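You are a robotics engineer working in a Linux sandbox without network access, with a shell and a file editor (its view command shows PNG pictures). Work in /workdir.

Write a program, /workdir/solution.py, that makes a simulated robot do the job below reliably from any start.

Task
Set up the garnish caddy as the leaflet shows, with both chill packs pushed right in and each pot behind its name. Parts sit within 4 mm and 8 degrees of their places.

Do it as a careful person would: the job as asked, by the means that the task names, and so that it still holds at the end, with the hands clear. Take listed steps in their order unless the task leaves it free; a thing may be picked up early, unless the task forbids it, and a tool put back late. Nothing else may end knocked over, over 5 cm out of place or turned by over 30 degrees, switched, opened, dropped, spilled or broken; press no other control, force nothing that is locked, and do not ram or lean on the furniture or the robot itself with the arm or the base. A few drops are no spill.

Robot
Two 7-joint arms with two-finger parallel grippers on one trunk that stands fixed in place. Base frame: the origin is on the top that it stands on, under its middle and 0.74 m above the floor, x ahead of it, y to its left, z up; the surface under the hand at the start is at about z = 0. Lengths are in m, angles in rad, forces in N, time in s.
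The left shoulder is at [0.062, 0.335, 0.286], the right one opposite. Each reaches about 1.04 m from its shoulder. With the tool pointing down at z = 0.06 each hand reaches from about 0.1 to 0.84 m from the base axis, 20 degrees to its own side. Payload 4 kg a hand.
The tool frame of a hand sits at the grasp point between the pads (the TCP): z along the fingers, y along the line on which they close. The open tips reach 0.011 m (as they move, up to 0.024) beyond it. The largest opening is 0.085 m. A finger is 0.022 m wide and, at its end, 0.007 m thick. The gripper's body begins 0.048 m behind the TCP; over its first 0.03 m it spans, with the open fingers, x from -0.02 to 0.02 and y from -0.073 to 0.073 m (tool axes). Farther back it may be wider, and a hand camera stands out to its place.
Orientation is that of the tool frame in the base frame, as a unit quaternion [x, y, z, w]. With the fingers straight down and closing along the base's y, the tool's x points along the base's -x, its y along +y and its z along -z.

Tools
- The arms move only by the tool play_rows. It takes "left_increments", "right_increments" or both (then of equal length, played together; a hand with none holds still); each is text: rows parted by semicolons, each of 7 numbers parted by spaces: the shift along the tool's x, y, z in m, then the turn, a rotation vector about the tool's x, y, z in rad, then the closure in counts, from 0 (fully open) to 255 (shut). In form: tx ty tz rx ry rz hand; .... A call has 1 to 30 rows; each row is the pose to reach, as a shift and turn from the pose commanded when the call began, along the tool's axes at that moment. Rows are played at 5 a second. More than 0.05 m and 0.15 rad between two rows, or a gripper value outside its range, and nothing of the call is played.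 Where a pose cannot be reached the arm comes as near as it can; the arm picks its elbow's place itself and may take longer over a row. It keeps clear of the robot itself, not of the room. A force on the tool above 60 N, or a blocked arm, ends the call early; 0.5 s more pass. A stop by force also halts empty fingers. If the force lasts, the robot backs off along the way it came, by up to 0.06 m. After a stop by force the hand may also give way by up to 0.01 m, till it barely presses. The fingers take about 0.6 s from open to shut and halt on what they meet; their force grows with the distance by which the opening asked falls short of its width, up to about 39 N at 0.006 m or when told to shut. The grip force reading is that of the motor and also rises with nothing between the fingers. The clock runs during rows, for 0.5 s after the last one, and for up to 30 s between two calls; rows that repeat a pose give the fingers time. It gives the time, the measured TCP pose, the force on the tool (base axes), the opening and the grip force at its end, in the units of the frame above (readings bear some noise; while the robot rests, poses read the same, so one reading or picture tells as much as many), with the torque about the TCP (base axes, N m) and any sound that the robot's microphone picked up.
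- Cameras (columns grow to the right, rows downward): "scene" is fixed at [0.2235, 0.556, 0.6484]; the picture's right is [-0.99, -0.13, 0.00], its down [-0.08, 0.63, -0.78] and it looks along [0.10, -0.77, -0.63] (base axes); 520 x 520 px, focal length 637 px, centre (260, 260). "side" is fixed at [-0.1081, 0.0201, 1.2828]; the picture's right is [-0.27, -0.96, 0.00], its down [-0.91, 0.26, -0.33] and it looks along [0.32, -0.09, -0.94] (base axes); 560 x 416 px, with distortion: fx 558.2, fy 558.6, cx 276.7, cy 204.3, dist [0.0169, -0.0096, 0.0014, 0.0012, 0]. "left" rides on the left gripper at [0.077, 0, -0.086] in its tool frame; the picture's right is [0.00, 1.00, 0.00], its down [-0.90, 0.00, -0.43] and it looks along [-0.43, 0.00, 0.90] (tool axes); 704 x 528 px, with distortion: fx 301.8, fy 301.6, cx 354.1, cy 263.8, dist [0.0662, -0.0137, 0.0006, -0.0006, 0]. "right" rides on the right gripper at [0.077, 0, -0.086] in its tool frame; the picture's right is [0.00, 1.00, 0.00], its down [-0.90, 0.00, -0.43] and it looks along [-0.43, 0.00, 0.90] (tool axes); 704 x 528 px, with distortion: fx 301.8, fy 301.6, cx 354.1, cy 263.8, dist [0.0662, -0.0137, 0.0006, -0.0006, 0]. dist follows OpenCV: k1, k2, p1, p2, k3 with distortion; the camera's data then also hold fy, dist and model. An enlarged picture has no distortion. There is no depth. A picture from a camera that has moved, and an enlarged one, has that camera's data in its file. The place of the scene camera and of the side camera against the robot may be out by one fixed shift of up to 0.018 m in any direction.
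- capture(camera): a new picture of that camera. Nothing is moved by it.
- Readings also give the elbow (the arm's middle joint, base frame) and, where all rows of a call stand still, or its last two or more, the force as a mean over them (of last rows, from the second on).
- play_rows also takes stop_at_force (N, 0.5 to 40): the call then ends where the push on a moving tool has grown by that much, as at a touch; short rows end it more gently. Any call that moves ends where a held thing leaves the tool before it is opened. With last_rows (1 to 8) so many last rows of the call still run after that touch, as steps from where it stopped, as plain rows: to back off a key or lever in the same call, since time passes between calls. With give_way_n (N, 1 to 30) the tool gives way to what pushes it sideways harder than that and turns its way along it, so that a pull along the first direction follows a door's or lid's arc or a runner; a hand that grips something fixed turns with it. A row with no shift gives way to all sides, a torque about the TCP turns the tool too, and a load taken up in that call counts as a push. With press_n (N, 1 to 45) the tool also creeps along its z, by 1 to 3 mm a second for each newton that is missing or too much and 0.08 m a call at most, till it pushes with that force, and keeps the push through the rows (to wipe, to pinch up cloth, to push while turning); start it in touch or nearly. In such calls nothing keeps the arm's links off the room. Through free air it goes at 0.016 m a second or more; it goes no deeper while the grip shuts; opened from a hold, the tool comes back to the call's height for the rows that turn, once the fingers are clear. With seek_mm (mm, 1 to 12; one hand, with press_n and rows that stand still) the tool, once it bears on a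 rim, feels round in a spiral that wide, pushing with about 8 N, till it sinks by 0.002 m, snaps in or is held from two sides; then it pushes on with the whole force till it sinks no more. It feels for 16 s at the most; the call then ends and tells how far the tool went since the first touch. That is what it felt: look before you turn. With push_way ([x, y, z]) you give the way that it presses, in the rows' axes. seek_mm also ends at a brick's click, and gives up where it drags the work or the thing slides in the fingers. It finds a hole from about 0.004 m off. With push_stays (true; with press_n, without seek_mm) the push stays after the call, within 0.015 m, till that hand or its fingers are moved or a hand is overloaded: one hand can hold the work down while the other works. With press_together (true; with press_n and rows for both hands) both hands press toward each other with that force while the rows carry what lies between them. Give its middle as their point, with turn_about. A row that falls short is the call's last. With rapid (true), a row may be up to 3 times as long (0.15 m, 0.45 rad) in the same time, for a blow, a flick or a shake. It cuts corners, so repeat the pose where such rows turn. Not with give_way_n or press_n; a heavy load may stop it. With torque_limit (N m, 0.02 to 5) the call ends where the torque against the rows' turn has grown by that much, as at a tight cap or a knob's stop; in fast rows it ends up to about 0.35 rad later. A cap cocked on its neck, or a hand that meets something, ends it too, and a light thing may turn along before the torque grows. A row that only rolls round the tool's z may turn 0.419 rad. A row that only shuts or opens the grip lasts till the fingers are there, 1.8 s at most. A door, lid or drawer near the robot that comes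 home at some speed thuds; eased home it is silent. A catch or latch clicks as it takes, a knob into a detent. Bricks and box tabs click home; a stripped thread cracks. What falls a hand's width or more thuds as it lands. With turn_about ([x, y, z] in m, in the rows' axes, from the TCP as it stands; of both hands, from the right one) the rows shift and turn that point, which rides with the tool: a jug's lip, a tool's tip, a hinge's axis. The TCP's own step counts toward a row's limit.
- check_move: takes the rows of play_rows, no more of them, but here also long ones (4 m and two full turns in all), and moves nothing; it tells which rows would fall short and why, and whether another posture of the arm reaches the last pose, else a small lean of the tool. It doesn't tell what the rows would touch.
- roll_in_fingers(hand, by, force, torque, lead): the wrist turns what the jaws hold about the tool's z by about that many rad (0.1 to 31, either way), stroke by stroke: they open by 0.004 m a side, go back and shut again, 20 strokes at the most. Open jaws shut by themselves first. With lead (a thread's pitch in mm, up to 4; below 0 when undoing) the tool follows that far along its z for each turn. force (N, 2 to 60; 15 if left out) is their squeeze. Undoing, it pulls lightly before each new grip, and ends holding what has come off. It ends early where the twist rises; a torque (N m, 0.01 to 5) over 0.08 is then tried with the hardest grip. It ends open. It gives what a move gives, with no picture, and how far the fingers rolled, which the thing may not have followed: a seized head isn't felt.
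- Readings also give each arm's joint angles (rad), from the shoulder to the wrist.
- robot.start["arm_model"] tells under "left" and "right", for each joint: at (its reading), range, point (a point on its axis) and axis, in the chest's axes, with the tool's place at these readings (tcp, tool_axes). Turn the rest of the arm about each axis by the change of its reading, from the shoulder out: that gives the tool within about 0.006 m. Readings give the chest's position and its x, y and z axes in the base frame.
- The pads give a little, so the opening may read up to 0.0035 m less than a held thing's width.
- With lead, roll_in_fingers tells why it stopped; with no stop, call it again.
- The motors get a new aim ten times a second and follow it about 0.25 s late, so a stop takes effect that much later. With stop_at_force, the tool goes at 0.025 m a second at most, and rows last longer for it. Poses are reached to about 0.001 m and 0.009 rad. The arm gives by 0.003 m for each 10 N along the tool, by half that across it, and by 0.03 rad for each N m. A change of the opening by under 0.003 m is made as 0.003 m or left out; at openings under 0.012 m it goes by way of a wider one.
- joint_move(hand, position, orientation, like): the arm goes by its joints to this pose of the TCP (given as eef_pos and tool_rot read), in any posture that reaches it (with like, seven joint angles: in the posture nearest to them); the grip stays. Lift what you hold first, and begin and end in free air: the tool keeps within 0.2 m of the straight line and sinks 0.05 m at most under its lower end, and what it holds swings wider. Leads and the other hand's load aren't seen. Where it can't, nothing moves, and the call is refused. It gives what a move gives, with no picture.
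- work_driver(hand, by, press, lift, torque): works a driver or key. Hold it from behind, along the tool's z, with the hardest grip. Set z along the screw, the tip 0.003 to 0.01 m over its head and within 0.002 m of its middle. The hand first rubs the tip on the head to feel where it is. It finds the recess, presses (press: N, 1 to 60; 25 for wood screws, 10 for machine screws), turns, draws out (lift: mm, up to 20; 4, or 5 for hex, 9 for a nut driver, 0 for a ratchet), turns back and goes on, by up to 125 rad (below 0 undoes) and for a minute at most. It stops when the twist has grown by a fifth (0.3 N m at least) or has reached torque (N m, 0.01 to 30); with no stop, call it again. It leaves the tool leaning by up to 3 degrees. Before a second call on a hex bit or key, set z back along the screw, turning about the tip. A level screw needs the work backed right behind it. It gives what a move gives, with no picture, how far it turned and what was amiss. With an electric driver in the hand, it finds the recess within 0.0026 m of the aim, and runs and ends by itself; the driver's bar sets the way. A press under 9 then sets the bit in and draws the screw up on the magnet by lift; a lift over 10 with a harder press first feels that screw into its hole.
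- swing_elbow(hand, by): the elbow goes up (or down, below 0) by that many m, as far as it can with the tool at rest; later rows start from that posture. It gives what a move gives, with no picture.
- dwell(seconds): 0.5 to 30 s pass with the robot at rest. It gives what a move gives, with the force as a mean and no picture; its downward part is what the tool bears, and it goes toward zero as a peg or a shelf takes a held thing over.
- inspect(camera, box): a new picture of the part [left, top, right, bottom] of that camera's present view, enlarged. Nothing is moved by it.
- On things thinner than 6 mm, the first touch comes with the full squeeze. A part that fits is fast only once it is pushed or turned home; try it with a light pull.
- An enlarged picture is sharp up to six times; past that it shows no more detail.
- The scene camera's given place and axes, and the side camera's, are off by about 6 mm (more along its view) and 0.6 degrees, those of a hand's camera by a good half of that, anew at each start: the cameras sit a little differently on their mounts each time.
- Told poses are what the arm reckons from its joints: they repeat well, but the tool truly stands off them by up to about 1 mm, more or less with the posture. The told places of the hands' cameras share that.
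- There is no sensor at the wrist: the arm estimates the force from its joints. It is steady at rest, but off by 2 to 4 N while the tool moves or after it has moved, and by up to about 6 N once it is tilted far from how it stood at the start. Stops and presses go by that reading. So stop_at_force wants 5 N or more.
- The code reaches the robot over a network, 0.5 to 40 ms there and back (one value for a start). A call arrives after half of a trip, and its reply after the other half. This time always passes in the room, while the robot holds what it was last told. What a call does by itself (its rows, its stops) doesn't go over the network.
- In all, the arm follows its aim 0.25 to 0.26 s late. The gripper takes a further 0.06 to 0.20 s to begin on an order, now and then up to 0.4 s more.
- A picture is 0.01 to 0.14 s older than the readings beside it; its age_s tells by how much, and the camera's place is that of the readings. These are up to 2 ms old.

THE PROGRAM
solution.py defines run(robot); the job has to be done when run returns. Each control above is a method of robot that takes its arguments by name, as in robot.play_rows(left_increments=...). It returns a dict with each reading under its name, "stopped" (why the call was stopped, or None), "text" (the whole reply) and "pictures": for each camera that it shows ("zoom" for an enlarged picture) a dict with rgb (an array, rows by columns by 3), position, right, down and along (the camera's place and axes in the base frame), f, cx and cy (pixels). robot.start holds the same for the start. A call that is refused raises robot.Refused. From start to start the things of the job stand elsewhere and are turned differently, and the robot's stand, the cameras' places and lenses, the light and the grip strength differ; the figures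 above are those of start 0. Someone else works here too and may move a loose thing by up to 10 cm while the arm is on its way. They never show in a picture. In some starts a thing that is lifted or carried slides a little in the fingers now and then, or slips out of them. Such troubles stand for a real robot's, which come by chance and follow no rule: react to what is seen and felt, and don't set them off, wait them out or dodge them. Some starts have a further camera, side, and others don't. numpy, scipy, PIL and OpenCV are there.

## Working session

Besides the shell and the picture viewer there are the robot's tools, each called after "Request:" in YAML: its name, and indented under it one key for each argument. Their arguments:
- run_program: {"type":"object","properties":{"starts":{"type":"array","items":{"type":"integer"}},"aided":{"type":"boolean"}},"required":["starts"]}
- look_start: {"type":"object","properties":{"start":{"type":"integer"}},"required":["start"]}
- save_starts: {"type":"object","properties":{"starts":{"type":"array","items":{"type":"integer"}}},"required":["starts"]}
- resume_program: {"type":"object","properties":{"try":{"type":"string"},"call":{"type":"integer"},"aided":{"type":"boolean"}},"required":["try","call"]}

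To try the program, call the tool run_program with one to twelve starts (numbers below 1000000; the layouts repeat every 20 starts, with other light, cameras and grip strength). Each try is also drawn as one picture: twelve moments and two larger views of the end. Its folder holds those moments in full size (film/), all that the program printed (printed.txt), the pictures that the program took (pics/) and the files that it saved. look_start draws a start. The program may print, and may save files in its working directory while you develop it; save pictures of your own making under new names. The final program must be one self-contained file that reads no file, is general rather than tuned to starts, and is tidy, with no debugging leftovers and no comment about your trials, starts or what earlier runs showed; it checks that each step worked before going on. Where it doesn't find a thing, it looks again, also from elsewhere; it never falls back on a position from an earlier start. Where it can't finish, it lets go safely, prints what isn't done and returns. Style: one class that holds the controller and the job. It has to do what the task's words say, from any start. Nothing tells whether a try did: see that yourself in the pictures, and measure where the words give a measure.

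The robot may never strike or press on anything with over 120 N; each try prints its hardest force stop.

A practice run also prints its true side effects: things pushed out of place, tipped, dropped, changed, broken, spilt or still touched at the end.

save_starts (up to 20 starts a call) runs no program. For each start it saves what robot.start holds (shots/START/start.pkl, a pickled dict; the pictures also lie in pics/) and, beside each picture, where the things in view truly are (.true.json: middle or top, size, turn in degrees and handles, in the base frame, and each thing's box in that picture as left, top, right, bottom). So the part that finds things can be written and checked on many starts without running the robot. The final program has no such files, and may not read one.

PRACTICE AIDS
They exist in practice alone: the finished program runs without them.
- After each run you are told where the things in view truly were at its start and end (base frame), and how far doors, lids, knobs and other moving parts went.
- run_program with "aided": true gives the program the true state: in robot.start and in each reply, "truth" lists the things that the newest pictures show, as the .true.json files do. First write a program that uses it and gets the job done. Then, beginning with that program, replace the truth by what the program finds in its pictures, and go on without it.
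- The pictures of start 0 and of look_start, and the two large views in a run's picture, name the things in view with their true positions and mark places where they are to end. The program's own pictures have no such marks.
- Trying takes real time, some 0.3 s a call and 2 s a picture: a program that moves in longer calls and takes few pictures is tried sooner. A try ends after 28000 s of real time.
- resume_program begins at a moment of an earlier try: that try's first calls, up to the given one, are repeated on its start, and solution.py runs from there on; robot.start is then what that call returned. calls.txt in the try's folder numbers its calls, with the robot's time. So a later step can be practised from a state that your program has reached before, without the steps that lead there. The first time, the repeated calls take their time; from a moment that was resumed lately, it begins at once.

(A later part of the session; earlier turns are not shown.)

```bash
cd /workdir && sed -n 481,1000p src/b_job.py
```

```text
            for pick, place in itertools.product(picks, places):
                cost = (pick.cost + place.cost + 70 * (hand != self.hand)
                        + 12 * abs(pick.roll - roll) + 14 * abs(place.roll - pick.roll)
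                        - (0 if liked is None else 50 * place.tool[:3, 0] @ liked))
                plans.append(Record(hand=hand, pick=pick.tool, place=place.tool, cost=cost,
                                    turn=place.turn @ inv(pick.turn)))
        return next((plan for plan in sorted(plans, key=lambda plan: plan.cost)
                     if self.can_carry(plan.hand, plan.pick, plan.place)), None)

    def free_spots(self, thing, rest):
        """Poses on the bare board, out of the way, at which a thing rests so; with their costs."""
        solids = self.solids(thing) + [(self.board @ LEAFLET[0], LEAFLET[1])]
        solids += [(self.caddy.pose @ frame(seat.place[0, 3]), LANE)
                   for seat in self.free_seats('chill pack')]
        solids += [(pack.pose @ pack.shape.grip, finger_boxes(36)) for pack in self.obstacles(thing)
                   if pack.kind == 'chill pack' and not pack.holder]
        cells = grid(np.arange(-285, 286, 5), np.arange(-155, 156, 5), [5, 33, 55, 70])
        gaps = np.min([gap_to(apply(self.board, cells), *solid) for solid in solids], axis=0)
        gaps = gaps.reshape(115, 63, -1).min(-1)
        gaps[[0, -1]] = gaps[:, [0, -1]] = 0
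        places = grid(np.arange(-260, 261, 20), np.arange(-130, 131, 20), [0])
        spots = []
        for yaw in range(0, 360, 30):
            points = places[:, None] + apply(frame(yaw=yaw) @ rest, thing.shape.skin[::5])
            index = np.clip(np.round(points[..., :2] / 5).astype(int) + [57, 31], 0, [114, 62])
            for place, gap in zip(places, gaps[index[..., 0], index[..., 1]].min(1)):
                if gap > 8:
                    pose = self.board @ shifted(frame(yaw=yaw) @ rest, place)
                    cost = 0.5 * norm(pose[:2, 3] - thing.pose[:2, 3]) + 8 * max(0, 50 - gap)
                    spots.append(Record(pose=pose, cost=cost))
        return spots

    @staticmethod
    def landing(hold, pose):
        """The tool's pose that puts a thing at a pose on the board, or as low as the hand gets."""
        tool = pose @ inv(hold.grip)
        lowest = apply(tool, hand_corners(hold.width))[:, 2].min()
        return shifted(tool, UP * max(0, BOARD_TOP - lowest))

    def landing_cost(self, hold, rest):
        """How awkward it is to set a thing down as it is held, to rest so; None if it can't be.
        A thing that is to lie may be let go a little over the board."""
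        pose = shifted(rest, UP * BOARD_TOP)
        tool = self.landing(hold, pose)
        lean, drop = tilt_of(tool @ DOWN), (tool @ hold.grip)[2, 3] - pose[2, 3]
        if lean < MOST_LEAN and abs(tool[2, 1]) < 0.3 and drop <= (9 if abs(rest[2, 2]) < 0.5 else 0.1):
            return 0.5 * lean + 200 * abs(tool[2, 1]) + 8 * drop
        return None

    def landings(self, hand, thing, hold, spots):
        """Unlike spots at which a hand can set a thing down as it is held, best first."""
        spots, given = sorted(spots, key=lambda spot: spot.cost)[:600], []
        spots.sort(key=lambda spot: spot.cost
                   + 0.6 * abs(spin_of(spot.pose @ inv(hold.grip), hold.tool)))
        for spot in spots[:250]:
            tool = self.landing(hold, spot.pose)
            if any(is_near(spot.pose, pose, 50, 20) for pose in given):
                continue
            by_rows = is_steep(hold.tool) and is_steep(tool)
            if (self.room(tool, thing, hold.width + SPARE) > 4
                    and self.reach(hand, tool, self.high(tool)) is not None
                    and (not by_rows or self.can_carry(hand, hold.tool, tool))):
                given.append(spot.pose)
                yield spot.pose

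    def way_out(self, thing, pose, may_lie=True):
        """A hand, a pinch and a free spot by which a thing at a pose comes to stand where it is
        easily taken, or else to lie where it can be stood up next; or None."""
        holds = [hold for hold in pinching_tools(thing.shape, pose, self.floor())
                 if not any(is_near(hold.tool, tried, 4, 4) for tried in self.pinches_tried)]
        for rests in [thing.shape.stands, thing.shape.lies][:1 + may_lie]:
            spots, options, spent, dead_ends = {}, [], set(), []
            for hold, (index, rest) in itertools.product(holds, enumerate(rests)):
                if (cost := self.landing_cost(hold, rest)) is not None:
                    cost += hold.cost + 0.7 * tilt_of(hold.tool @ DOWN)
                    options += [(cost + 40 * (hand != self.hand), hand, hold, index) for hand in HANDS]
            for _, hand, hold, index in sorted(options, key=lambda option: option[0]):
                if (hand, hold.family, index) in spent:
                    continue
                ready = hold.tool @ frame(z=-50)
                if hold.room is None:
                    hold.room = min(self.room(tool, thing, hold.width + SPARE)
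                                    for tool in (shifted(hold.tool, 1.5 * UP), ready))
                if hold.room < 1:
                    continue
                spent.add((hand, hold.family, index))
                if self.reach(hand, hold.tool, ready, self.high(ready), self.high(hold.tool)) is None:
                    continue
                if index not in spots:
                    spots[index] = self.free_spots(thing, rests[index])
                for goal in itertools.islice(self.landings(hand, thing, hold, spots[index]), 8):
                    if any(is_near(goal, pose, 30, 20) for pose in dead_ends):
                        continue
                    if self.leads_on(thing, goal):
                        return Record(**vars(hold), hand=hand, ready=ready, goal=goal)
                    dead_ends.append(goal)
        return None

    def leads_on(self, thing, pose):
        """Whether the work can go on with a thing at a pose."""
        pose = min((pose @ stand for stand in thing.shape.stands), key=tilt_of)
        if tilt_of(pose) > 1:
            return self.way_out(thing, pose, may_lie=False) is not None
        goal = self.first_stop(self.free_seats(thing.kind)[0])
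        return any(self.reach(hand, place) is not None and self.can_carry(hand, pick.tool, place)
                   for hand in HANDS for pick in self.holds(hand, thing, pose, 12)
                   for place in (goal @ turn @ thing.shape.grip for turn in thing.shape.turns))

    def free_seats(self, kind):
        return [seat for seat in self.seats if seat.kind == kind and not seat.thing]

    def first_stop(self, seat):
        """The pose to which a seat's thing is carried: a chill pack's is before its bay."""
        if seat.kind == 'chill pack':
            return self.caddy.pose @ frame(seat.place[0, 3], PACK_STAGED)
        return self.caddy.pose @ seat.place

    def carrying_height(self, end):
        """The tool's height at which the hand and its load clear what is on the way to a pose."""
        thing, start = self.held.thing, self.tool()
        points = np.vstack([apply(self.held.grip, thing.shape.skin[::2]),
                            hand_skin(self.held.width)[::6]])
        poses = [start] + self.path(start, end, 15)
        swept = np.vstack([apply(shifted(pose, -UP * pose[2, 3]), points) for pose in poses])
        height = BOARD_TOP + CLEARANCE - swept[:, 2].min()
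        for other in self.obstacles(thing):
            top = apply(other.pose, other.shape.skin)[:, 2].max()
            level = swept * [1, 1, 0] + UP * (top - 2)
            local = np.abs(apply(inv(other.pose), level) - other.shape.middle) - other.shape.half
            if (close := norm(np.maximum(local, 0), axis=1) < 15).any():
                height = max(height, top + CLEARANCE - swept[close, 2].min())
        return height

    # ------------------------------------------------------------ handling

    def pick(self, thing, goal, liked=None):
        """Take a thing so that it can be brought to goal(), looking again on the way down."""
        shape, look, view = thing.shape, thing.shape.in_hand or thing.shape, None
        for _ in range(8):
            plan = self.plan(thing, goal(), liked)
            if plan is None:
                if not self.make_room(thing, goal()):
                    raise RuntimeError(f'there is no room to take the {thing.kind}')
                view = None
                continue
            shift, turn = difference(self.over(plan.pick), self.tool())
            if view and plan.hand == self.hand and norm(shift) < 6 and norm(turn) < 8:
                break
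            self.take_hand(plan.hand)
            self.rise(TRAVEL_HEIGHT - 10)
            self.set_opening(shape.width + 12)
            self.travel(self.over(plan.pick))
            view = self.look(thing)
            if not any(other is thing for other in view.seen):
                thing.lost = True
                raise RuntimeError(f'the {thing.kind} is not where it was')
        else:
            raise RuntimeError(f'the {thing.kind} does not stay in one place')
        before, top = thing.pose, apply(thing.pose, shape.skin)[:, 2].max()
        self.glide(shifted(plan.pick, UP * (max(top, 62) + 36 - plan.pick[2, 3])), 25)
        if self.feel(plan.pick, 5) and self.tool()[2, 3] > plan.pick[2, 3] + 2:
            raise RuntimeError(f'the fingers met something over the {thing.kind}')
        self.settle(plan.pick)
        found = self.refit(thing, [self.picture()], 3, look)
        if found.support < 0.45 or norm(found.pose[:2, 3] - thing.pose[:2, 3]) > 4:
            raise RuntimeError(f'the {thing.kind} is not between the fingers')
        self.shut_on(thing, shape.width)
        tool = self.tool()
        held_at = apply(found.pose, (inv(thing.pose) @ plan.pick)[:3, 3])
        thing.pose = shifted(found.pose, tool[:3, 1] * (tool[:3, 1] @ (tool[:3, 3] - held_at)))
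        if shape.play < 1:
            thing.pose = turned(thing.pose, UP * difference(tool, plan.pick)[1][2]
                                - UP * difference(thing.pose, before)[1][2])
        thing.pose[2, 3] = thing.level
        views, spread = self.close_views(thing), np.array([5, 0.5, 0.4, 0.03, 0.03, shape.play])
        thing.pose = fit(views, look, thing.pose, self.blockers(thing), spread, 2, tool[:3, :3]).pose
        thing.holder = None
        self.held = Record(thing=thing, grip=inv(tool) @ thing.pose, turn=plan.turn,
                           width=shape.width, look=look)

    def shut_on(self, thing, width):
        self.work_fingers(0)
        if abs(self.opening() - width) > min(3.0, 0.5 * width):
            thing.askew = thing.holder is not self.caddy
            raise RuntimeError(f'the fingers did not close on the {thing.kind}')

    def move_out(self, thing, way):
        """Take a thing by any pinch and set it down at a free spot."""
        look = thing.shape.fallen or thing.shape
        self.take_hand(way.hand)
        self.rise(TRAVEL_HEIGHT - 10)
        self.set_opening(way.width + SPARE)
        self.travel(self.high(way.ready), way.ready, way.tool, self.high(way.tool))
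        self.glide(shifted(way.ready, UP * 40), 25)
        self.feel(way.ready, 5)
        found = fit(self.close_views(thing), look, thing.pose, self.blockers(thing),
                    np.array([1, 2, 0.3, 0.3, 0.3, 0.3]), 4, way.tool[:3, :3])
        thing.askew = True
        if found.support < 0.45:
            raise RuntimeError(f'the {thing.kind} is not where it was')
        self.pinches_tried.append(way.tool)
        shift = way.tool[:3, :2] @ (inv(way.tool) @ found.pose - way.grip)[:2, 3] * [1, 1, 0]
        end = shifted(way.tool, shift)
        self.settle(shifted(way.ready, shift))
        if self.feel(shifted(end, UP * way.scrapes), 4):
            if norm(difference(end, self.tool())[0]) > 4:
                raise RuntimeError(f'the fingers met something by the {thing.kind}')
        elif way.scrapes:
            self.feel(shifted(end, -6 * UP), 1)
        self.shut_on(thing, way.width)
        thing.holder = None
        self.held = Record(thing=thing, grip=inv(self.tool()) @ shifted(thing.pose, shift),
                           turn=frame(), width=way.width, look=look)
        self.put_down(way.goal)

    def make_room(self, thing, goal=None):
        """Move out a thing that cannot be taken as it lies, or what keeps the hand from it; tells
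        whether there was a way."""
        points = apply(thing.pose, thing.shape.skin)
        gaps = {id(other): gap_to(points, other.pose, other.shape.boxes).min()
                for other in self.obstacles(thing) if other.shape.pinches and not other.holder}
        others = sorted((other for other in self.things if id(other) in gaps),
                        key=lambda other: gaps[id(other)])
        culprits = []
        for other in [] if goal is None else others:
            other.lost = True
            culprits += [other] * bool(self.plan(thing, goal))
            other.lost = False
        for other in culprits + [thing] + [other for other in others if gaps[id(other)] < 35]:
            if way := self.way_out(other, other.pose):
                was_upright = not other.askew
                self.move_out(other, way)
                found = self.refit(other, [self.picture()])
                if was_upright and tilt_of(way.goal) < 1 and found.support > 0.7:
                    self.note_rest(other, found.pose)
                else:
                    self.hunt(other)
                return True
        return False

    def set_right(self):
        """Find what may have fallen, and stand it up. What is hemmed in waits for its turn, by
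        when its neighbours may be in the caddy."""
        for thing in self.things:
            if thing.askew:
                self.hunt(thing)
        for thing in self.things:
            for _ in range(5):
                if not (thing.askew and self.make_room(thing)):
                    break

    def close_views(self, thing):
        return [self.picture(), self.picture(apply(thing.pose, thing.shape.skin))]

    def check_grip(self):
        """See whether the held thing has shifted or swung between the pads; gives the views."""
        thing = self.held.thing
        views = self.close_views(thing)
        found = slid_pose(views, self.held.look, thing.pose, self.blockers(thing))
        if found.support < 0.5:
            raise RuntimeError(f'the {thing.kind} is not seen well in the fingers')
        thing.pose, self.held.grip = found.pose, inv(self.tool()) @ found.pose
        return views

    def check_caddy(self, views):
        found = self.refit(self.caddy, views, 2)
        if found.support > 0.7:
            self.relocate(self.caddy, found.pose)
        elif found.share > 0.22 and not self.update(self.caddy, views[0]):
            raise RuntimeError('the caddy is not where it was')

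    def tool_for(self, pose):
        """The tool's pose that puts the held thing at a pose."""
        return pose @ self.held.turn @ inv(self.held.grip)

    def carry_over(self, end):
        """Lift the load clear and bring it over the tool pose end."""
        if not (is_steep(end) and is_steep(self.tool())):
            self.rise(SWING_HEIGHT)
            self.travel(self.high(end), end)
        height = max(self.carrying_height(end), end[2, 3] + 10)
        tool = self.tool()
        if height > tool[2, 3]:
            self.glide(shifted(tool, UP * (height - tool[2, 3])), 12)
        self.glide(shifted(end, UP * (height - end[2, 3])), 25, rest=2)

    def is_feasible(self, tool):
        return (self.reach(self.hand, tool) is not None
                and self.room(tool, self.held.thing, self.held.width + 6) > 0.5)

    def release(self, pose, holder=None):
        held, self.held = self.held, None
        held.thing.pose, held.thing.level, held.thing.holder = pose, pose[2, 3], holder
        self.work_fingers(held.width + SPARE)
        self.rise(self.over(self.tool())[2, 3])

    def put_down(self, pose):
        """Set the held thing on the board."""
        thing = self.held.thing
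        pose = pose @ self.held.turn
        self.held.turn = frame()
        self.carry_over(self.landing(self.held, pose))
        with contextlib.suppress(RuntimeError):
            self.check_grip()
        end = self.landing(self.held, pose)
        if not self.is_feasible(end):
            raise RuntimeError(f'the {thing.kind} cannot be set down as it is held')
        self.glide(shifted(end, UP * max(10, self.tool()[2, 3] - end[2, 3])), 10)
        if not self.feel(shifted(end, UP * 4), 5):
            self.feel(shifted(end, -UP), 1.5)
        thing.askew |= self.tool()[2, 3] > end[2, 3] + 6 or tilt_of(pose) > 1
        self.release(pose)

    def put_away(self):
        """Set the held thing down at a free spot, upright if that can be done."""
        held = self.held
        if held.thing.holder is self.caddy:
            out = PACK_STAGED - (inv(self.caddy.pose) @ held.thing.pose)[1, 3]
            self.glide(shifted(self.tool(), out * self.caddy.pose[:3, 1]), 3)
            held.thing.holder = None
        held.tool, held.turn = self.tool(), frame()
        for rest in held.thing.shape.stands + held.thing.shape.lies:
            if self.landing_cost(held, rest) is not None:
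                spots = self.free_spots(held.thing, rest)
                for pose in self.landings(self.hand, held.thing, held, spots):
                    return self.put_down(pose)
        raise RuntimeError(f'there is no spot for the {held.thing.kind}')

    def let_go(self):
        """Lower the held thing till it touches whatever is under it."""
        thing, tool = self.held.thing, self.tool()
        self.held, thing.lost, thing.askew = None, True, True
        self.feel(shifted(tool, UP * (15 - tool[2, 3])), 3)

    # ------------------------------------------------------------ the steps

    def sits_in(self, thing, seat, views):
        """Whether the views show a thing the right way up in a seat; if so, notes that."""
        shape, goal, blockers = thing.shape, self.caddy.pose @ seat.place, self.blockers(thing)
        found = fit(views, shape, goal, blockers, np.array([3, 3, 2, 2, 2, 3]), 4)
        if found.support < 0.5 or not is_near(found.pose, goal, 3.2, 5):
            return False
        if thing.askew and shape.mouth and openness(views, shape, found.pose, blockers) < OPEN:
            return False
        thing.pose, thing.level, thing.holder = found.pose, goal[2, 3], self.caddy
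        seat.thing, thing.lost, thing.askew = thing, False, False
        return True

    def confirm(self, thing, seat):
        """See that a thing sits right: from over it, or else from all round."""
        if not (self.sits_in(thing, seat, [self.look(), self.picture(apply(thing.pose, thing.shape.skin))])
                or self.sits_in(thing, seat, self.views_round(thing.pose[:3, 3]))):
            thing.askew = thing.kind != 'chill pack'
            raise RuntimeError(f'the {thing.kind} is not seen in its place')

    def lower_into(self, thing, seat):
        def goal():
            return self.caddy.pose @ seat.place

        liked = {'pick cup': -1, 'divider': 0, 'hood': 0}.get(thing.kind, 1)
        self.pick(thing, goal, liked * self.caddy.pose[:3, 0])
        self.carry_over(self.tool_for(goal()))
        height = self.tool()[2, 3] - self.tool_for(goal())[2, 3]
        for _ in range(2):
            for _ in range(4):
                self.check_caddy(self.check_grip())
                end = self.tool_for(goal())
                if not self.is_feasible(end):
                    raise RuntimeError(f'the {thing.kind} cannot be put in as it is held')
                shift, turn = difference(shifted(end, UP * height), self.tool())
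                if norm(shift[:2]) < 2.5 and norm(turn) < 1.5:
                    break
                self.carry_over(shifted(end, UP * (height - 10)))
            if self.feel_into(seat, end):
                self.release(goal() @ self.held.turn, self.caddy)
                return self.confirm(thing, seat)
            self.glide(shifted(self.tool(), UP * (end[2, 3] + height - self.tool()[2, 3])), 6, 2)
        raise RuntimeError(f'the {thing.kind} does not go in')

    def feel_into(self, seat, end):
        """Lower the load into its seat, trying a little to each side where it meets a rim."""
        height = seat.depth + 2
        if self.feel(shifted(end, UP * height), 4):
            return False
        for x, y in NUDGES:
            nudged = shifted(end, self.caddy.pose[:3, :2] @ (x, y))
            self.settle(shifted(nudged, UP * height))
            self.feel(shifted(nudged, -UP * 1.5))
            height = self.tool()[2, 3] - end[2, 3]
            if height < (3 if seat.kind == 'hood' else 9):
                return True
            height += 2
            self.glide(shifted(self.tool(), UP * 2))
        return False

    def clear_lane(self, seat, but):
        """Move out what stands before a bay."""
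        for _ in range(6):
            lane = self.caddy.pose @ frame(seat.place[0, 3])
            things = [thing for thing in self.obstacles(None) if thing.shape.pinches
                      and not thing.holder and not any(thing is other for other in but)
                      and gap_to(apply(thing.pose, thing.shape.skin), lane, LANE).min() < 3]
            if not things:
                return
            if not self.make_room(things[0]):
                break
        raise RuntimeError('the way into the bay does not get clear')

    def slide_in(self, pack, seat):
        def goal(y=PACK_HOME, z=BAY_FLOOR):
            return self.caddy.pose @ frame(seat.place[0, 3], y, z)

        def offset():
            return inv(goal(0, 0)) @ pack.pose

        self.clear_lane(seat, but=[pack])
        if (abs(offset()[0, 3]) > 5 or abs(yaw_of(offset())) > 5
                or not PACK_STAGED - 8 < offset()[1, 3] < 0):
            self.pick(pack, lambda: self.first_stop(seat))
            self.put_down(self.first_stop(seat))
        self.pick(pack, goal)
        pack.holder, pack.level = self.caddy, goal()[2, 3]
        start = offset()[1, 3]
        inside = start > PACK_AT_MOUTH + 2
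        height = BAY_FLOOR + 0.7 if inside else offset()[2, 3] + BAY_FLOOR + 0.85
        self.glide(shifted(self.tool(), UP * (height - offset()[2, 3])), 3)
        for change in (0, 0.7, -0.6, 1.3):
            self.glide(self.tool_for(goal(start, height + change)), 3, rest=2)
            self.check_caddy(self.check_grip())
            self.settle(self.tool_for(goal(start, height + change)))
            for y in (PACK_AT_MOUTH + 12, PACK_HOME - 20, PACK_HOME + 0.5):
                if y > start and self.feel(self.tool_for(goal(y, height + change))):
                    break
            if offset()[1, 3] > PACK_HOME - 4:
                self.glide(self.tool_for(goal(PACK_HOME + 0.8, height + change)), 1.5, rest=1)
                self.release(goal(), self.caddy)
                return self.confirm(pack, seat)
            start = max(start, offset()[1, 3] - 6)
        raise RuntimeError('the chill pack does not go in')

    def fill(self, seat):
        if seat.kind in POTS and not self.names_read:
            self.read_names()
        loose = [thing for thing in self.things if thing.kind == seat.kind
                 and not any(other.thing is thing for other in self.seats)]
        if seat.kind == 'chill pack':
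            self.clear_lane(seat, but=loose)
        if not (ready := [thing for thing in loose if not (thing.lost or thing.askew)]):
            for thing in loose:
                if thing.lost:
                    return self.hunt(thing)
            raise RuntimeError(f'the {seat.kind} cannot be stood up')
        goal = self.first_stop(seat)
        thing = min(ready, key=lambda thing: (
            thing.holder is self.block, thing.holder is None and self.plan(thing, goal) is None,
            norm(thing.pose[:2, 3] - goal[:2, 3])))
        (self.slide_in if seat.kind == 'chill pack' else self.lower_into)(thing, seat)

    def free_hand(self):
        """Set down what is held and raise the hand."""
        for attempt in range(5):
            with contextlib.suppress(RuntimeError, self.robot.Refused):
                if self.held:
                    (self.put_away if attempt < 3 else self.let_go)()
                self.work_fingers(max(self.opening() + 8, 20))
                return self.rise()

    def park(self):
        with contextlib.suppress(RuntimeError, self.robot.Refused):
            self.travel(PARKS[self.hand])

    def run(self):
        for self.hand in HANDS[::-1]:
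            self.park()
        unsure, trouble = True, None
        while seat := next((seat for seat in self.seats if not seat.thing), None):
            if seat.tries == 8:
                break
            seat.tries += 1
            try:
                self.take_hand(self.hand)
                self.set_right()
                if unsure or any(thing.lost for thing in self.things):
                    self.survey()
                unsure = False
                if not seat.thing:
                    self.fill(seat)
            except (RuntimeError, self.robot.Refused) as error:
                unsure, trouble = True, error
                self.free_hand()
        self.park()
        if undone := [seat.kind for seat in self.seats if not seat.thing]:
            print(f'Not done: {", ".join(undone)} ({trouble}).')
        else:
            print('The garnish caddy is set up.')


def run(robot):
    CaddyJob(robot).run()
```

```bash
cd /workdir && cat src/c_dev.py src/d_drop.py mk.sh; cat tmp/ed.py; cat tmp/t40.py; cat tmp/t43.py; cat tmp/st.py; cat tmp/off.py; ls runs | tail -30
```

```text
# ======================= DEV ONLY
import pickle, time, traceback, functools, warnings
warnings.filterwarnings('ignore', 'Gimbal')
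np.set_printoptions(suppress=True, precision=2, linewidth=200)
_log = open('log.txt', 'w')
_S = Record(cap=2000, fits=[], q=[], call=0, depth=0, states={}, job=None, truth=None, t0=time.time())
def _pp(T): return None if T is None else np.r_[T[:3, 3], Rotation.from_matrix(T[:3, :3]).as_euler('ZYX', degrees=True)].round(2)
def _P(*a): print(f'[{_S.call} {_S.job.now["t"]:.0f}s]' + ' ' * _S.depth, *a, file=_log, flush=True)
class _Robot:
    def __init__(s, r): s.r = r; s.start = r.start; s.Refused = r.Refused
    def __getattr__(s, n):
        f = getattr(s.r, n)
        def g(**k):
            try: x = f(**k)
            except s.Refused as e: _P('REFUSED', n, e); raise
            _S.call += 1; _S.truth = x.get('truth')
            if x.get('t', 0) > _S.cap: raise Exception('DEV CAP')
            if n in ('play_rows', 'joint_move'):
                h = _S.job.hand; ex = [l for l in x['text'].split('\n') if 'heard' in l or 'short' in l]
                if ex or (x['stopped'] and 'as much as' not in x['stopped']): _P('  CALL', (x['stopped'] or '')[:90], ex, 'F', x[h + '_ft_force'], 'at', x[h + '_eef_pos'])
                q = x[h + '_joint angles']
                _S.q.append((_S.call, h, q, x[h + '_elbow'], x[h + '_eef_pos']))
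                if x['right_elbow'][1] < -.42 or abs(q[2]) > 1.1: _P('  ELBOW', h, q, x[h + '_elbow'])
            return x
        return g
def _wrap(name, show=None):
    f = getattr(CaddyJob, name)
    def g(s, *a, **k):
        _P('>', name, s.hand, *[x.kind for x in a[:1] if hasattr(x, 'kind')]); _S.depth += 1
        try: r = f(s, *a, **k)
        except Exception as e:
            if not getattr(e, 'told', 0): _P('!! ', name, repr(e)); e.told = 1
            raise
        finally: _S.depth -= 1
        if show: _P('<', name, *show(s, r, *a))
        return r
    setattr(CaddyJob, name, g)
def _after(name, show):
    f = getattr(CaddyJob, name)
    def g(s, *a, **k):
        r = f(s, *a, **k); x = show(s, r, *a)
        if x: _P(name, *x)
        return r
    setattr(CaddyJob, name, g)
_fit = fit
def fit(views, shape, *a, **k):
    r = _fit(views, shape, *a, **k); _S.fit = r; _S.fits.append(r); return r
_sm = solve_mount
def solve_mount(x):
    r = _sm(x); _P('mount', _pp(r[0]), 'caddy', _pp(r[1]), 'misfit', r[2]); return r
def _pic(s, v, *a):
    _S.states[_S.call] = dict(hand=s.hand, view={**{k: x for k, x in vars(v).items() if k != 'rgb'}, 'white': s.cameras[s.hand].white}, board=s.board, truth=_S.truth, zoom=bool(a),
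        things=[(t.kind, t.pose, t.lost, t.level, t.askew) for t in s.things], held=s.held and (s.things.index(s.held.thing) if 0 else [t is s.held.thing for t in s.things].index(True), s.held.grip, None))
_after('picture', _pic)
_up = CaddyJob.update
def _update(s, t, v):
    p0, l0 = t.pose, t.lost; r = _up(s, t, v)
    if (t.lost != l0 and p0 is not None) or (r and p0 is not None and norm(p0[:2, 3] - t.pose[:2, 3]) > 4): _P('  upd', t.kind, 'LOST' if t.lost else _pp(t.pose)[:4], 'was', None if p0 is None else _pp(p0)[:4])
    return r
CaddyJob.update = _update
def _tr(s):
    T = _S.truth; T = (T['things'] if isinstance(T, dict) else T) if T else []
    k = {'hood': 'clear hood'}.get(s.held.thing.kind, s.held.thing.kind); m = apply(s.held.thing.pose, s.held.thing.shape.middle)
    T = sorted([t for t in T if t['name'] == k], key=lambda t: norm(np.array(t['centre']) * 1000 - m))
    return f"true-est {((np.array(T[0]['centre']) * 1000 - m) @ s.tool()[:3, :3]).round(1)} tilt {T[0]['tilt']}" if T else ''
_sup = lambda: f'sup {_S.fit.support:.2f}/{_S.fit.share:.2f}'
for n in ('fill', 'survey', 'put_away', 'put_down', 'free_hand', 'calibrate', 'hunt', 'make_room', 'move_out', 'let_go', 'views_round'): _wrap(n)
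_wrap('pick', lambda s, r, *a: (s.hand, 'grip', _pp(s.held.grip), _sup(), _tr(s), 'w', round(s.opening(), 1)))
_after('find_board', lambda s, r: (_pp(s.board), _pp(s.caddy.pose)))
_after('read_names', lambda s, r: [[float(x.place[0, 3]) for x in s.seats[5:9]]])
_cg = CaddyJob.check_grip
def _check_grip(s):
    g = s.held.grip; _S.fits = []
    try: return _cg(s)
    finally: _P('check_grip', s.held.thing.kind, 'SLID ' + str((_pp(inv(g) @ s.held.grip)).round(1)) if np.abs(g - s.held.grip).max() > .1 else '', [round(float(f.support), 2) for f in _S.fits], _tr(s))
CaddyJob.check_grip = _check_grip
_after('check_caddy', lambda s, r, *a: (_pp(s.caddy.pose)[:4], _sup()))
_after('sits_in', lambda s, r, t, seat, v: (t.kind, r, _pp(inv(s.caddy.pose @ seat.place) @ _S.fit.pose), _sup()))
_after('feel', lambda s, r, e, *a: r and ('touch, short', difference(e, s.tool())[0].round(1).tolist()))
def _tt(thing):
    T = _S.truth; T = (T['things'] if isinstance(T, dict) else T) if T else []
    k = {'hood': 'clear hood'}.get(thing.kind, thing.kind); m = apply(thing.pose, thing.shape.middle)
    T = sorted([t for t in T if t['name'] == k], key=lambda t: norm(np.array(t['centre']) * 1000 - m))
    return f"true-est {(np.array(T[0]['centre']) * 1000 - m).round(1)} tilt {T[0]['tilt']}" if T else ''
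_after('note_rest', lambda s, r, t, p: (t.kind, _pp(t.pose), 'tilt %.0f' % tilt_of(t.pose), 'askew' if t.askew else 'upright', t.holder and t.holder.kind, _tt(t)))
_wo = CaddyJob.way_out
def _way_out(s, t, p, may_lie=True):
    c = time.process_time(); r = _wo(s, t, p, may_lie)
    if may_lie: _P('way_out', t.kind, 'cpu %.1f' % (time.process_time() - c), r and (r.hand, 'w', r.width, 'lean %.0f' % tilt_of(r.tool @ DOWN), 'tool', _pp(r.tool), 'grip', _pp(r.grip), 'goal', _pp(r.goal), 'room %.1f' % r.room, 'scr' * int(r.scrapes)))
    return r
CaddyJob.way_out = _way_out
_after('shut_on', lambda s, r, t, w: t.askew and (t.kind, 'w', round(s.opening(), 1)))
_fp = fallen_pose
def fallen_pose(views, shape, *a):
    c = time.process_time(); r = _fp(views, shape, *a); _P('fallen_pose', len(views), 'views', _pp(r), 'cpu %.1f' % (time.process_time() - c)); return r
def run(robot):
    j = _S.job = CaddyJob(_Robot(robot))
    try: j.run()
    except Exception: traceback.print_exc(); _P(traceback.format_exc())
    finally: pickle.dump(_S.states, open('states.pkl', 'wb')); pickle.dump(_S.q, open('q.pkl', 'wb')); _P('END real', round(time.time() - _S.t0), 'cpu', round(time.process_time()))


# ======================= DEV ONLY: let things fall on purpose, then let the job recover
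import os, random
_seed = int(''.join(c for c in os.getcwd().split('start')[-1] if c.isdigit()) or 0) if 'start' in os.getcwd() else random.randrange(10 ** 6)
_rng = random.Random(_seed)
_S.cap = 2300
_PLANS = [{'divider': 2, 'pot': 1, 'hood': 1}, {'divider': 1, 'pot': 2, 'pick cup': 1}, {'divider': 1, 'pot': 1, 'pick cup': 1, 'hood': 1}, {'chill pack': 1, 'divider': 2, 'pot': 1}]
_plan = _PLANS[_seed % len(_PLANS)]; _N = {'divider': 3, 'pot': 4, 'pick cup': 1, 'chill pack': 2, 'hood': 1}
_todo = {k: _rng.sample(range(_N[k]), n) for k, n in _plan.items()}; _count = dict.fromkeys(_N, 0)
_co = CaddyJob.carry_over
def _carry(j, end):
    t = j.held.thing; k = 'pot' if t.kind in POTS else t.kind
    if t.askew or hasattr(t, 'carried'): return _co(j, end)
    t.carried = True; _count[k] += 1
    if _count[k] - 1 not in _todo.get(k, []): return _co(j, end)
    h = max(j.carrying_height(end), end[2, 3] + 10); t0 = j.tool(); top = shifted(t0, UP * (h - t0[2, 3])); over = shifted(end, UP * (h - end[2, 3]))
    u = _rng.random()
    if u < .25 and k != 'hood': how = 'lift'; rows = j.path(t0, top, 12); n = _rng.randrange(len(rows) // 2, len(rows))
    else:
        how = 'carry'; j.glide(top, 12); rows = j.path(top, over, 25); n = _rng.randrange(len(rows))
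        if u > .8: how = 'over'; n = len(rows)
    for c in range(0, n, 25): j.play(rows[c:min(n, c + 25)])
    held, j.held = j.held, None
    _P('DROP', t.kind, how, apply(j.tool() @ held.grip, t.shape.middle).round())
    j.set_opening(held.width + 4); j.play(rows[n:n + 3] + [rows[min(n + 2, len(rows) - 1)]] * 3); j.held = held
    j.set_opening(0); j.play([j.tool()] * 3)
CaddyJob.carry_over = _carry
#!/bin/bash
cd /workdir/src; if [ "$1" = final ]; then cat a_head.py b_job.py > ../solution.py; else cat a_head.py b_job.py c_dev.py $1 > ../solution.py; fi
python3 -m py_compile ../solution.py && wc -l ../solution.py
class Ed:
    def __init__(s,f): s.f='/workdir/src/'+f; s.s=open(s.f).read()
    def rep(s,a,b):
        assert s.s.count(a)==1,(s.s.count(a),a[:80]); s.s=s.s.replace(a,b)
    def cut(s,a,b,new):
        assert s.s.count(a)==1,(s.s.count(a),a); i=s.s.index(a); j=s.s.index(b,i+len(a)); s.s=s.s[:i]+new+s.s[j:]
    def save(s): open(s.f,'w').write(s.s)
from t31 import *
def job_at(run,call):
    st=int(run.split('start')[1]); start=pickle.load(open(f'/workdir/shots/{st%20}/start.pkl','rb'))
    j=CaddyJob(types.SimpleNamespace(start=start)); S=pickle.load(open(f'/workdir/runs/{run}/states.pkl','rb')); s=S[max(c for c in S if c<=call)]
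    j.board=s['board']; j.hand=s['hand']
    for t,(k,T,l,lev,ask) in zip(j.things,s['things']):
        t.pose,t.lost,t.level,t.askew=T,l,lev,ask
        t.holder=j.block if k=='divider' and abs(lev-17)<.1 else None
    for seat in j.seats:
        for t in j.things:
            if t.kind==seat.kind and not t.lost and not t.askew and (norm((inv(j.caddy.pose@seat.place)@t.pose)[:3,3])<4 or t.kind in POTS and abs(t.level-40)<2): seat.thing=t; t.holder=j.caddy
    return j
def show(w): return w and (w.hand,w.width,'lean %.0f'%tilt_of(w.tool@DOWN),'land lean %.0f'%tilt_of(w.goal@inv(w.grip)@DOWN),'goal tilt %.0f'%tilt_of(w.goal),'room %.1f'%w.room,'scr',w.scrapes,pp(w.tool))
if __name__=='__main__':
  ims=[]
  for run,call,p in [('015_start24',335,[324.9,-7.36,57.03,-46.29,-54.98,74.3]),('015_start46',207,[447.61,167.81,33.79,40.,-85.33,-38.54]),('015_start40',382,[432.43,102.94,33.27,-131.54,-89.55,-53.79]),('015_start33',237,[357.76,110.3,13.92,-120.65,-88.75,-78.14]),('015_start33',374,[263.07,-156.55,13.66,-65.86,-89.22,65.91]),('015_start29',253,[362.83,113.,13.74,-173.02,-87.53,-20.69])]:
    j=job_at(run,call); t=[t for t in j.things if t.askew][0]; j.note_rest(t,frame(*p)); c=time.time(); w=j.way_out(t,t.pose)
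    print(run,pp(t.pose),t.askew,show(w),'%.1f s'%(time.time()-c),diag(j,t),flush=True); im=plot(j,t,[(w.tool,finger_boxes(w.width+8)[[1,5]],(0,160,0))] if w else [],sc=.9); cv2.putText(im,run,(4,16),0,.6,(0,0,0)); ims.append(im)
  Image.fromarray(np.vstack([np.hstack(ims[k:k+3]) for k in range(0,len(ims),3)])).save('m.png')
from dd import *
ims=[]
for run,c in [('017_start200',616),('017_start202',579),('017_start206',465),('017_start212',605)]:
    S=states(run); cs=[k for k in S if k<=c][-5:]
    T=[t for k in cs for t in (S[k]['truth']['things'] if isinstance(S[k]['truth'],dict) else S[k]['truth']) if t['name']=='clear hood'][-1]; print(run,T)
    for k in cs[:3]: ims.append(cv2.resize(view(run,S,k).raw,None,fx=.8,fy=.8,interpolation=cv2.INTER_AREA))
show(ims,3)
from off import *
import glob
def states(run): return pickle.load(open(f'/workdir/runs/{run}/states.pkl','rb'))
def view(run,S,c):
    s=S[c]; F=sorted([f for f in glob.glob(f'/workdir/runs/{run}/pics/*.png') if '/000_' not in f],key=lambda f:int(f.split('/')[-1].split('_')[0])); f=F[len(F)-len(S)+list(S).index(c)]; raw=np.array(Image.open(f).convert('RGB'))
    v=Record(**s['view']); v.raw=raw; v.rgb=cv2.GaussianBlur(raw.astype(np.float32),(0,0),.6)*np.float32(100/v.white); v.s=s; return v
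def truth(s):
    T=s['truth']; return [tpose(t)+(t['tilt'],) for t in (T['things'] if isinstance(T,dict) else T)] if T else []
def blk(s,but=None): return [(T,SHAPES[k].boxes) for i,(k,T,l,_,_) in enumerate(s['things']) if i!=but and not l and SHAPES[k].opaque]
def half(im): return cv2.resize(im,None,fx=.5,fy=.5,interpolation=cv2.INTER_AREA)
import sys,pickle,json,time; sys.path.insert(0,'/workdir/src')
from a_head import *
from PIL import Image
np.set_printoptions(suppress=True,precision=2,linewidth=160)
TOLD=np.eye(4); TOLD[:3,:3]=Rotation.from_matrix(np.column_stack([[0,1,0],[-.902,0,-.431],[-.431,0,.902]])).as_matrix(); TOLD[:3,3]=77,0,-86
def mk(p,mount=np.eye(4),white=None,board=None,w=None):
    C=np.eye(4); C[:3,:3]=Rotation.from_matrix(np.column_stack([p['right'],p['down'],p['along']])).as_matrix(); C[:3,3]=np.array(p['position'])*1000
    v=Record(rgb=cv2.GaussianBlur(p['rgb'].astype(np.float32),(0,0),.6),raw=p['rgb'],told=C,camera=C@mount,tool=C@inv(TOLD),opening=p.get('w',.085)*1000 if w is None else w,focus=np.array([p['f'],p.get('fy',p['f'])]),centre=np.array([p['cx'],p['cy']])-.5,dist=p.get('dist',np.zeros(5)))
    if white is None:
        pts=apply(board if board is not None else frame(340,-80,12,-90),grid(np.arange(-270,271,8),np.arange(-140,141,8),[0])); pts=pts[in_sight(v,pts,[])]
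        c=colours(v,pts); c=c[tinted(c,((-40,320),(0,.33),(45,190)))]; white=np.median(c,0)
    v.white=white; v.rgb*=100/white; return v
def load(f,**k): return mk(pickle.load(open(f,'rb')),**k)
NAME={'garnish caddy':'caddy','clear hood':'hood','divider block':'block','grey prep board':'board'}
def tpose(t):
    k=NAME.get(t['name'],t['name']); c=np.array(t['centre'])*1000; z=c[2]-t['size'][2]*500
    if k=='board': z=12
    T=frame(c[0],c[1],z,t['yaw'])
    if k=='caddy': T=T@frame(-22.6)
    return k,T
def draw(v,items,sc=1,blk=[]):
    im=cv2.resize(v.raw,None,fx=sc,fy=sc,interpolation=cv2.INTER_CUBIC)
    for sh,T in items:
        P,O,M,_=edges_seen(v,sh,T,blk); off,st,px=match(v,P,O,M,.9); ok=(st>.15)&(np.abs(off)<.5+.9*px)
        for q,o in zip((project(v,P)+.5)*sc-.5,ok): cv2.circle(im,(int(round(q[0])),int(round(q[1]))),1 if sc>1 else 0,(0,255,0) if o else (255,0,255),-1)
    return im
def show(ims,cols=2,f='m'):
    h=max(i.shape[0] for i in ims); w=max(i.shape[1] for i in ims); W=np.zeros((h*((len(ims)+cols-1)//cols),w*cols,3),np.uint8)
    for k,i in enumerate(ims): W[k//cols*h:k//cols*h+i.shape[0],k%cols*w:k%cols*w+i.shape[1]]=i
    Image.fromarray(W).save(f'/workdir/tmp/{f}.png')
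def pp(T): return np.r_[T[:3,3],Rotation.from_matrix(T[:3,:3]).as_euler('ZYX',degrees=True)].round(2)
015_start24
015_start29
015_start31
015_start33
015_start40
015_start46
016_start100
016_start101
016_start102
016_start103
016_start104
016_start105
016_start106
016_start107
016_start108
016_start109
016_start110
016_start111
017_start200
017_start201
017_start202
017_start203
017_start204
017_start205
017_start206
017_start207
017_start212
017_start213
017_start214
017_start215
```

```bash
cd /workdir && cat tmp/fake.py; cat tmp/ev.sh; cat tmp/t31.py
```

```text
"""Kinematic stand-in with perfect sight, to check the planning logic offline."""
import warnings; warnings.simplefilter('ignore')
import sys,pickle,time,glob,types,json,random,copy,traceback
src=open('/workdir/src/a_head.py').read()+open('/workdir/src/b_job.py').read()
exec(compile(src,'sol','exec'))
np.set_printoptions(suppress=True,precision=2,linewidth=200)
def pp(T): return np.r_[T[:3,3],Rotation.from_matrix(T[:3,:3]).as_euler('ZYX',degrees=True)].round(0)
NAME={'garnish caddy':'caddy','clear hood':'hood','divider block':'block','grey prep board':'board'}
def fit(views,shape,pose,*a,**k): return Record(pose=pose,support=1.,share=1.)
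def slid_pose(views,shape,pose,*a): return Record(pose=pose,support=1.,share=1.)
class Refused(Exception): pass
class Bot:
    Refused=Refused
    def __init__(s,start): s.start=start; s.now=dict(start,stopped=None); s.calls=0
    def put(s,h,T,q):
        s.now=dict(s.now,**{h+'_eef_pos':T[:3,3]/1000,h+'_tool_rot':Rotation.from_matrix(T[:3,:3]).as_quat(),h+'_joint angles':q})
    def ik(s,arm,T,q):
        q=np.array(q,float)
        for _ in range(12):
            pose,points,axes=arm_at(arm,q); sh,tu=difference(T,pose); e=np.r_[sh/1000,np.radians(tu)]
            if np.abs(e).max()<1e-3: break
            J=np.c_[np.cross(axes,pose[:3,3]-points)/1000,axes].T*[1,1,.3,1,1,1,1]
            q=np.clip(q+np.array([1,1,.3,1,1,1,1])*(J.T@np.linalg.solve(J@J.T+1e-5*np.eye(6),e)),*arm.limits.T)
        return q,np.abs(e).max()
    def play_rows(s,**k):
        j=s.j; h=j.hand; T0=j.tool(); q=s.now[h+'_joint angles']; rows=k[h+'_increments'].split(';'); s.calls+=1; prev=T0
        if len(rows)>30: raise Refused('rows')
        for n,r in enumerate(rows):
            v=np.array(r.split(),float); D=np.eye(4); D[:3,3]=v[:3]*1000; D[:3,:3]=Rotation.from_rotvec(v[3:6]).as_matrix(); T=T0@D
            if not is_near(T,prev,50,8.6): raise Refused('row too long')
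            if not is_near(T,prev,.01,.01):
                q,e=s.ik(j.arms[h],T,q)
                if e>5e-3: j.note('SHORT %.3f'%e,pp(T),q)
                if n%2==0 or n==len(rows)-1: j.collide(T,q)
            prev=T
        s.put(h,T,q); w=85.3-v[6]*.335
        s.now[h+'_width']=(w if v[6]<250 else j.expect)/1000
        return s.now
    def joint_move(s,hand,position,like,orientation):
        T=pose_from(position,Rotation.from_quat(orientation).as_matrix()); q,e=s.ik(s.j.arms[hand],T,like); s.calls+=1
        s.put(hand,T,q); return s.now
class Job(CaddyJob):
    notes=None; verbose=False
    def note(s,*a):
        t=' '.join(map(str,a))
        if not s.notes or s.notes[-1][:5]!=t[:5] or t[:4] in ('move','drop','ERR '): s.notes.append(t); s.verbose and print(t,flush=True)
    def collide(s,T,q):
        w=s.opening(); pts=apply(T,hand_skin(int(round(w/4)*4))[::3]); held=s.held and s.held.thing
        for o in s.things:
            if o.pose is None or o is held or o is s.target or (o.kind=='divider' and o.holder is s.block and s.target and s.target.kind=='divider'): continue
            if norm(pts-apply(o.pose,o.shape.middle),axis=1).min()<o.shape.radius and (g:=gap_to(pts,o.pose,o.shape.boxes).min())<-1.5: s.note('HIT hand',o.kind,round(g,1),pp(T))
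            if held and o is not s.caddy and o.holder is not s.caddy and (g:=gap_to(apply(T@s.held.grip,held.shape.skin[::3]),o.pose,o.shape.boxes).min())<-2.5: s.note('HIT load',o.kind,held.kind,round(g,1),pp(T))
        if least_gap(pts,[s.floor()]).min()<-2.5: s.note('HIT floor',pp(T))
        if gap_to(pts,s.board@LEAFLET[0],LEAFLET[1]).min()<0: s.note('HIT leaflet',pp(T))
        L=links(s.arms[s.hand],q)
        if L[:,1].min()<WALL+50: s.note('WALL',q)
    def picture(s,around=None): s.pics+=1; return Record()
    def look(s,wanted=None): s.pics+=1; return Record(seen=list(s.things))
    def refit(s,thing,*a): return Record(pose=thing.pose,support=1.,share=1.)
    def calibrate(s): s.cameras[s.hand].calibrated=True
    def read_names(s):
        for seat,x in zip(s.seats[5:9],s.rng.sample(CELLS,4)): seat.place=frame(x,0,28); s.names_read=True
    def hunt(s,thing):
        n=len(s.views_round(apply(thing.pose,thing.shape.middle)))
        if n<3: s.note('VIEWS',n,pp(thing.pose))
        s.note_rest(thing,min((thing.pose@t for t in thing.shape.stands),key=tilt_of))
    def shut_on(s,thing,width): s.expect=width; super().shut_on(thing,width)
    def pick(s,thing,*a):
        s.target=thing
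        if s.moves and s.rng.random()<s.moves: s.disturb()
        super().pick(thing,*a)
    def move_out(s,thing,way): s.target=thing; s.note('move',thing.kind,way.hand,way.width,'lean %.0f>%.0f'%(tilt_of(way.tool@DOWN),tilt_of(way.goal@inv(way.grip)@DOWN)),'to tilt %.0f'%tilt_of(way.goal)); super().move_out(thing,way)
    def free_hand(s): s.note('ERR',repr(sys.exc_info()[1])); super().free_hand()
    def scatter(s,t,rest,r):
        for _ in range(200):
            a=s.rng.uniform(0,6.28); d=s.rng.uniform(.2,1)*r; m=apply(t.pose,t.shape.middle)
            P=frame(m[0]+d*np.cos(a),m[1]+d*np.sin(a),12,yaw_of(t.pose)+s.rng.uniform(-1,1)*(180 if tilt_of(rest)>5 else 25))@rest
            pts=apply(P,t.shape.skin); c=apply(inv(s.board),apply(P,t.shape.middle))
            if abs(c[0])<280 and abs(c[1])<150 and min(gap_to(pts,*x).min() for x in s.solids(t))>1: return P
        return None
    def disturb(s):
        t=s.rng.choice([t for t in s.things[2:10] if not t.holder and not t.askew] or [None])
        if t and (P:=s.scatter(t,frame(),100)) is not None: t.pose=P; s.note('moved',t.kind)
    def carry_over(s,end):
        t=s.held.thing
        if s.drops and s.rng.random()<s.drops and not t.askew:
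            P=s.scatter(t,s.rng.choice(t.shape.lies or [frame()]),70)
            if P is not None:
                s.held=None; s.rise(); t.pose=P; t.lost=t.askew=True; s.note('drop',t.kind,pp(P)); raise RuntimeError('slipped')
        super().carry_over(end)
def layout(n,seed=0,moves=0,drops=0):
    start=pickle.load(open(f'/workdir/shots/{n}/start.pkl','rb')); b=Bot(start); j=b.j=Job(b); T={}
    j.notes=[]; j.rng=random.Random(n*1000+seed); j.moves=moves; j.drops=drops; j.pics=0; j.target=None
    for f in sorted(glob.glob(f'/workdir/shots/{n}/pics/*.true.json')):
        d=json.load(open(f))
        for t in (d['things'] if isinstance(d,dict) else d): T[(t['name'],tuple(t['centre']))]=t
    for t in T.values():
        k=NAME.get(t['name'],t['name']); c=np.array(t['centre'])*1000; P=frame(c[0],c[1],12,t['yaw'])
        if k=='board': j.board=P; continue
        if k=='caddy': P=P@frame(-22.6)
        for o in j.things:
            if o.kind==k and o.lost and k!='divider': j.relocate(o,P); break
    return j
if __name__=='__main__':
    import io
    seed,moves,drops=int(sys.argv[1]),float(sys.argv[2]),float(sys.argv[3])
    for n in map(int,sys.argv[4:]):
        j=layout(n,seed,moves,drops); c=time.process_time(); o=io.StringIO()
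        with contextlib.redirect_stdout(o):
            try: j.run()
            except Exception: j.notes.append(traceback.format_exc())
        print('==',n,o.getvalue().strip(),'calls',j.robot.calls,'pics',j.pics,'cpu %.0f'%(time.process_time()-c)); [print('    ',x) for x in j.notes[:25] if x!="ERR RuntimeError('slipped')"]; sys.stdout.flush()
# events of a log: drops, errors, finds and moves
for d in "$@"; do echo "=== $d"; grep -E 'DROP|!!|note_rest|way_out|fallen_pose.*None|REFUSED|END|sits_in.*True' $d/log.txt | awk '/sits_in/{if(!p)next; p=0} /DROP|!!/{p=1} 1' | grep -v "slipped out" | sed -e 's/  */ /g' -e 's/RuntimeError//' -e "s/array(//g" -e "s/, / /g" -e "s/'//g" -e 's/ tool \[.*goal/ goal/' -e 's/\.[0-9]*\([] ]\)/\1/g' -e 's/sits_in \(.*\) True.*/IN \1/' -e 's/^\[\([0-9]*\) [0-9]*s\]/\1/' | awk '/fallen_pose.*None/{if(n++>1)next}1' | cut -c1-${W:-125} | head -${N:-40}; done
from t30 import *
import collections
from PIL import Image
def plot(j,t,extra=[],sc=1.2):
    im=np.full((int(420*sc),int(700*sc),3),255,np.uint8); back=inv(j.board)
    def P(p): q=apply(back,p); return np.c_[(q[:,0]+350)*sc,(210-q[:,1])*sc].round().astype(np.int32)
    cv2.polylines(im,[P(apply(j.board,np.c_[rounded(290,160),np.zeros(4)]))],True,(0,0,0))
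    for o in j.things:
        if o.lost: continue
        for b in o.shape.boxes: cv2.polylines(im,[cv2.convexHull(P(apply(o.pose,skin([b],999))))],True,(255,0,0) if o is t else (90,90,90))
    for T,boxes,c in extra:
        for b in boxes: cv2.polylines(im,[cv2.convexHull(P(apply(T,skin([b],999))))],True,c)
    cv2.circle(im,tuple(P(np.zeros((1,3)))[0].tolist()),8,(0,0,255))
    return im
def diag(j,t):
    holds=list(pinching_tools(t.shape,t.pose,j.floor())); C=collections.Counter()
    for h in holds:
        for i,rests in enumerate([t.shape.stands,t.shape.lies]):
            if any(j.landing_cost(h,r) is not None for r in rests):
                key=(i,h.width); C[key+('land',)]+=1
                room=min(j.room(x,t,h.width+SPARE) for x in (h.tool,h.tool@frame(z=-50)))
                if room>=1:
                    C[key+('room',)]+=1
                    if any(j.reach(x,h.tool) is not None for x in HANDS): C[key+('reach',)]+=1
    return len(holds),dict(C)
if __name__=='__main__':
  ims=[]
  for name in sys.argv[1:]:
    kind,pose,idx=R[name]; j=job(name); t=j.things[idx]; pose=min((pose@s for s in t.shape.stands),key=tilt_of); j.note_rest(t,pose)
    print(name,kind,pp(t.pose),diag(j,t),flush=True); im=plot(j,t,sc=.9); cv2.putText(im,name,(4,16),0,.6,(0,0,0)); ims.append(im)
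  while len(ims)%3: ims.append(ims[0]*0)
  Image.fromarray(np.vstack([np.hstack(ims[k:k+3]) for k in range(0,len(ims),3)])).save('m.png')
```

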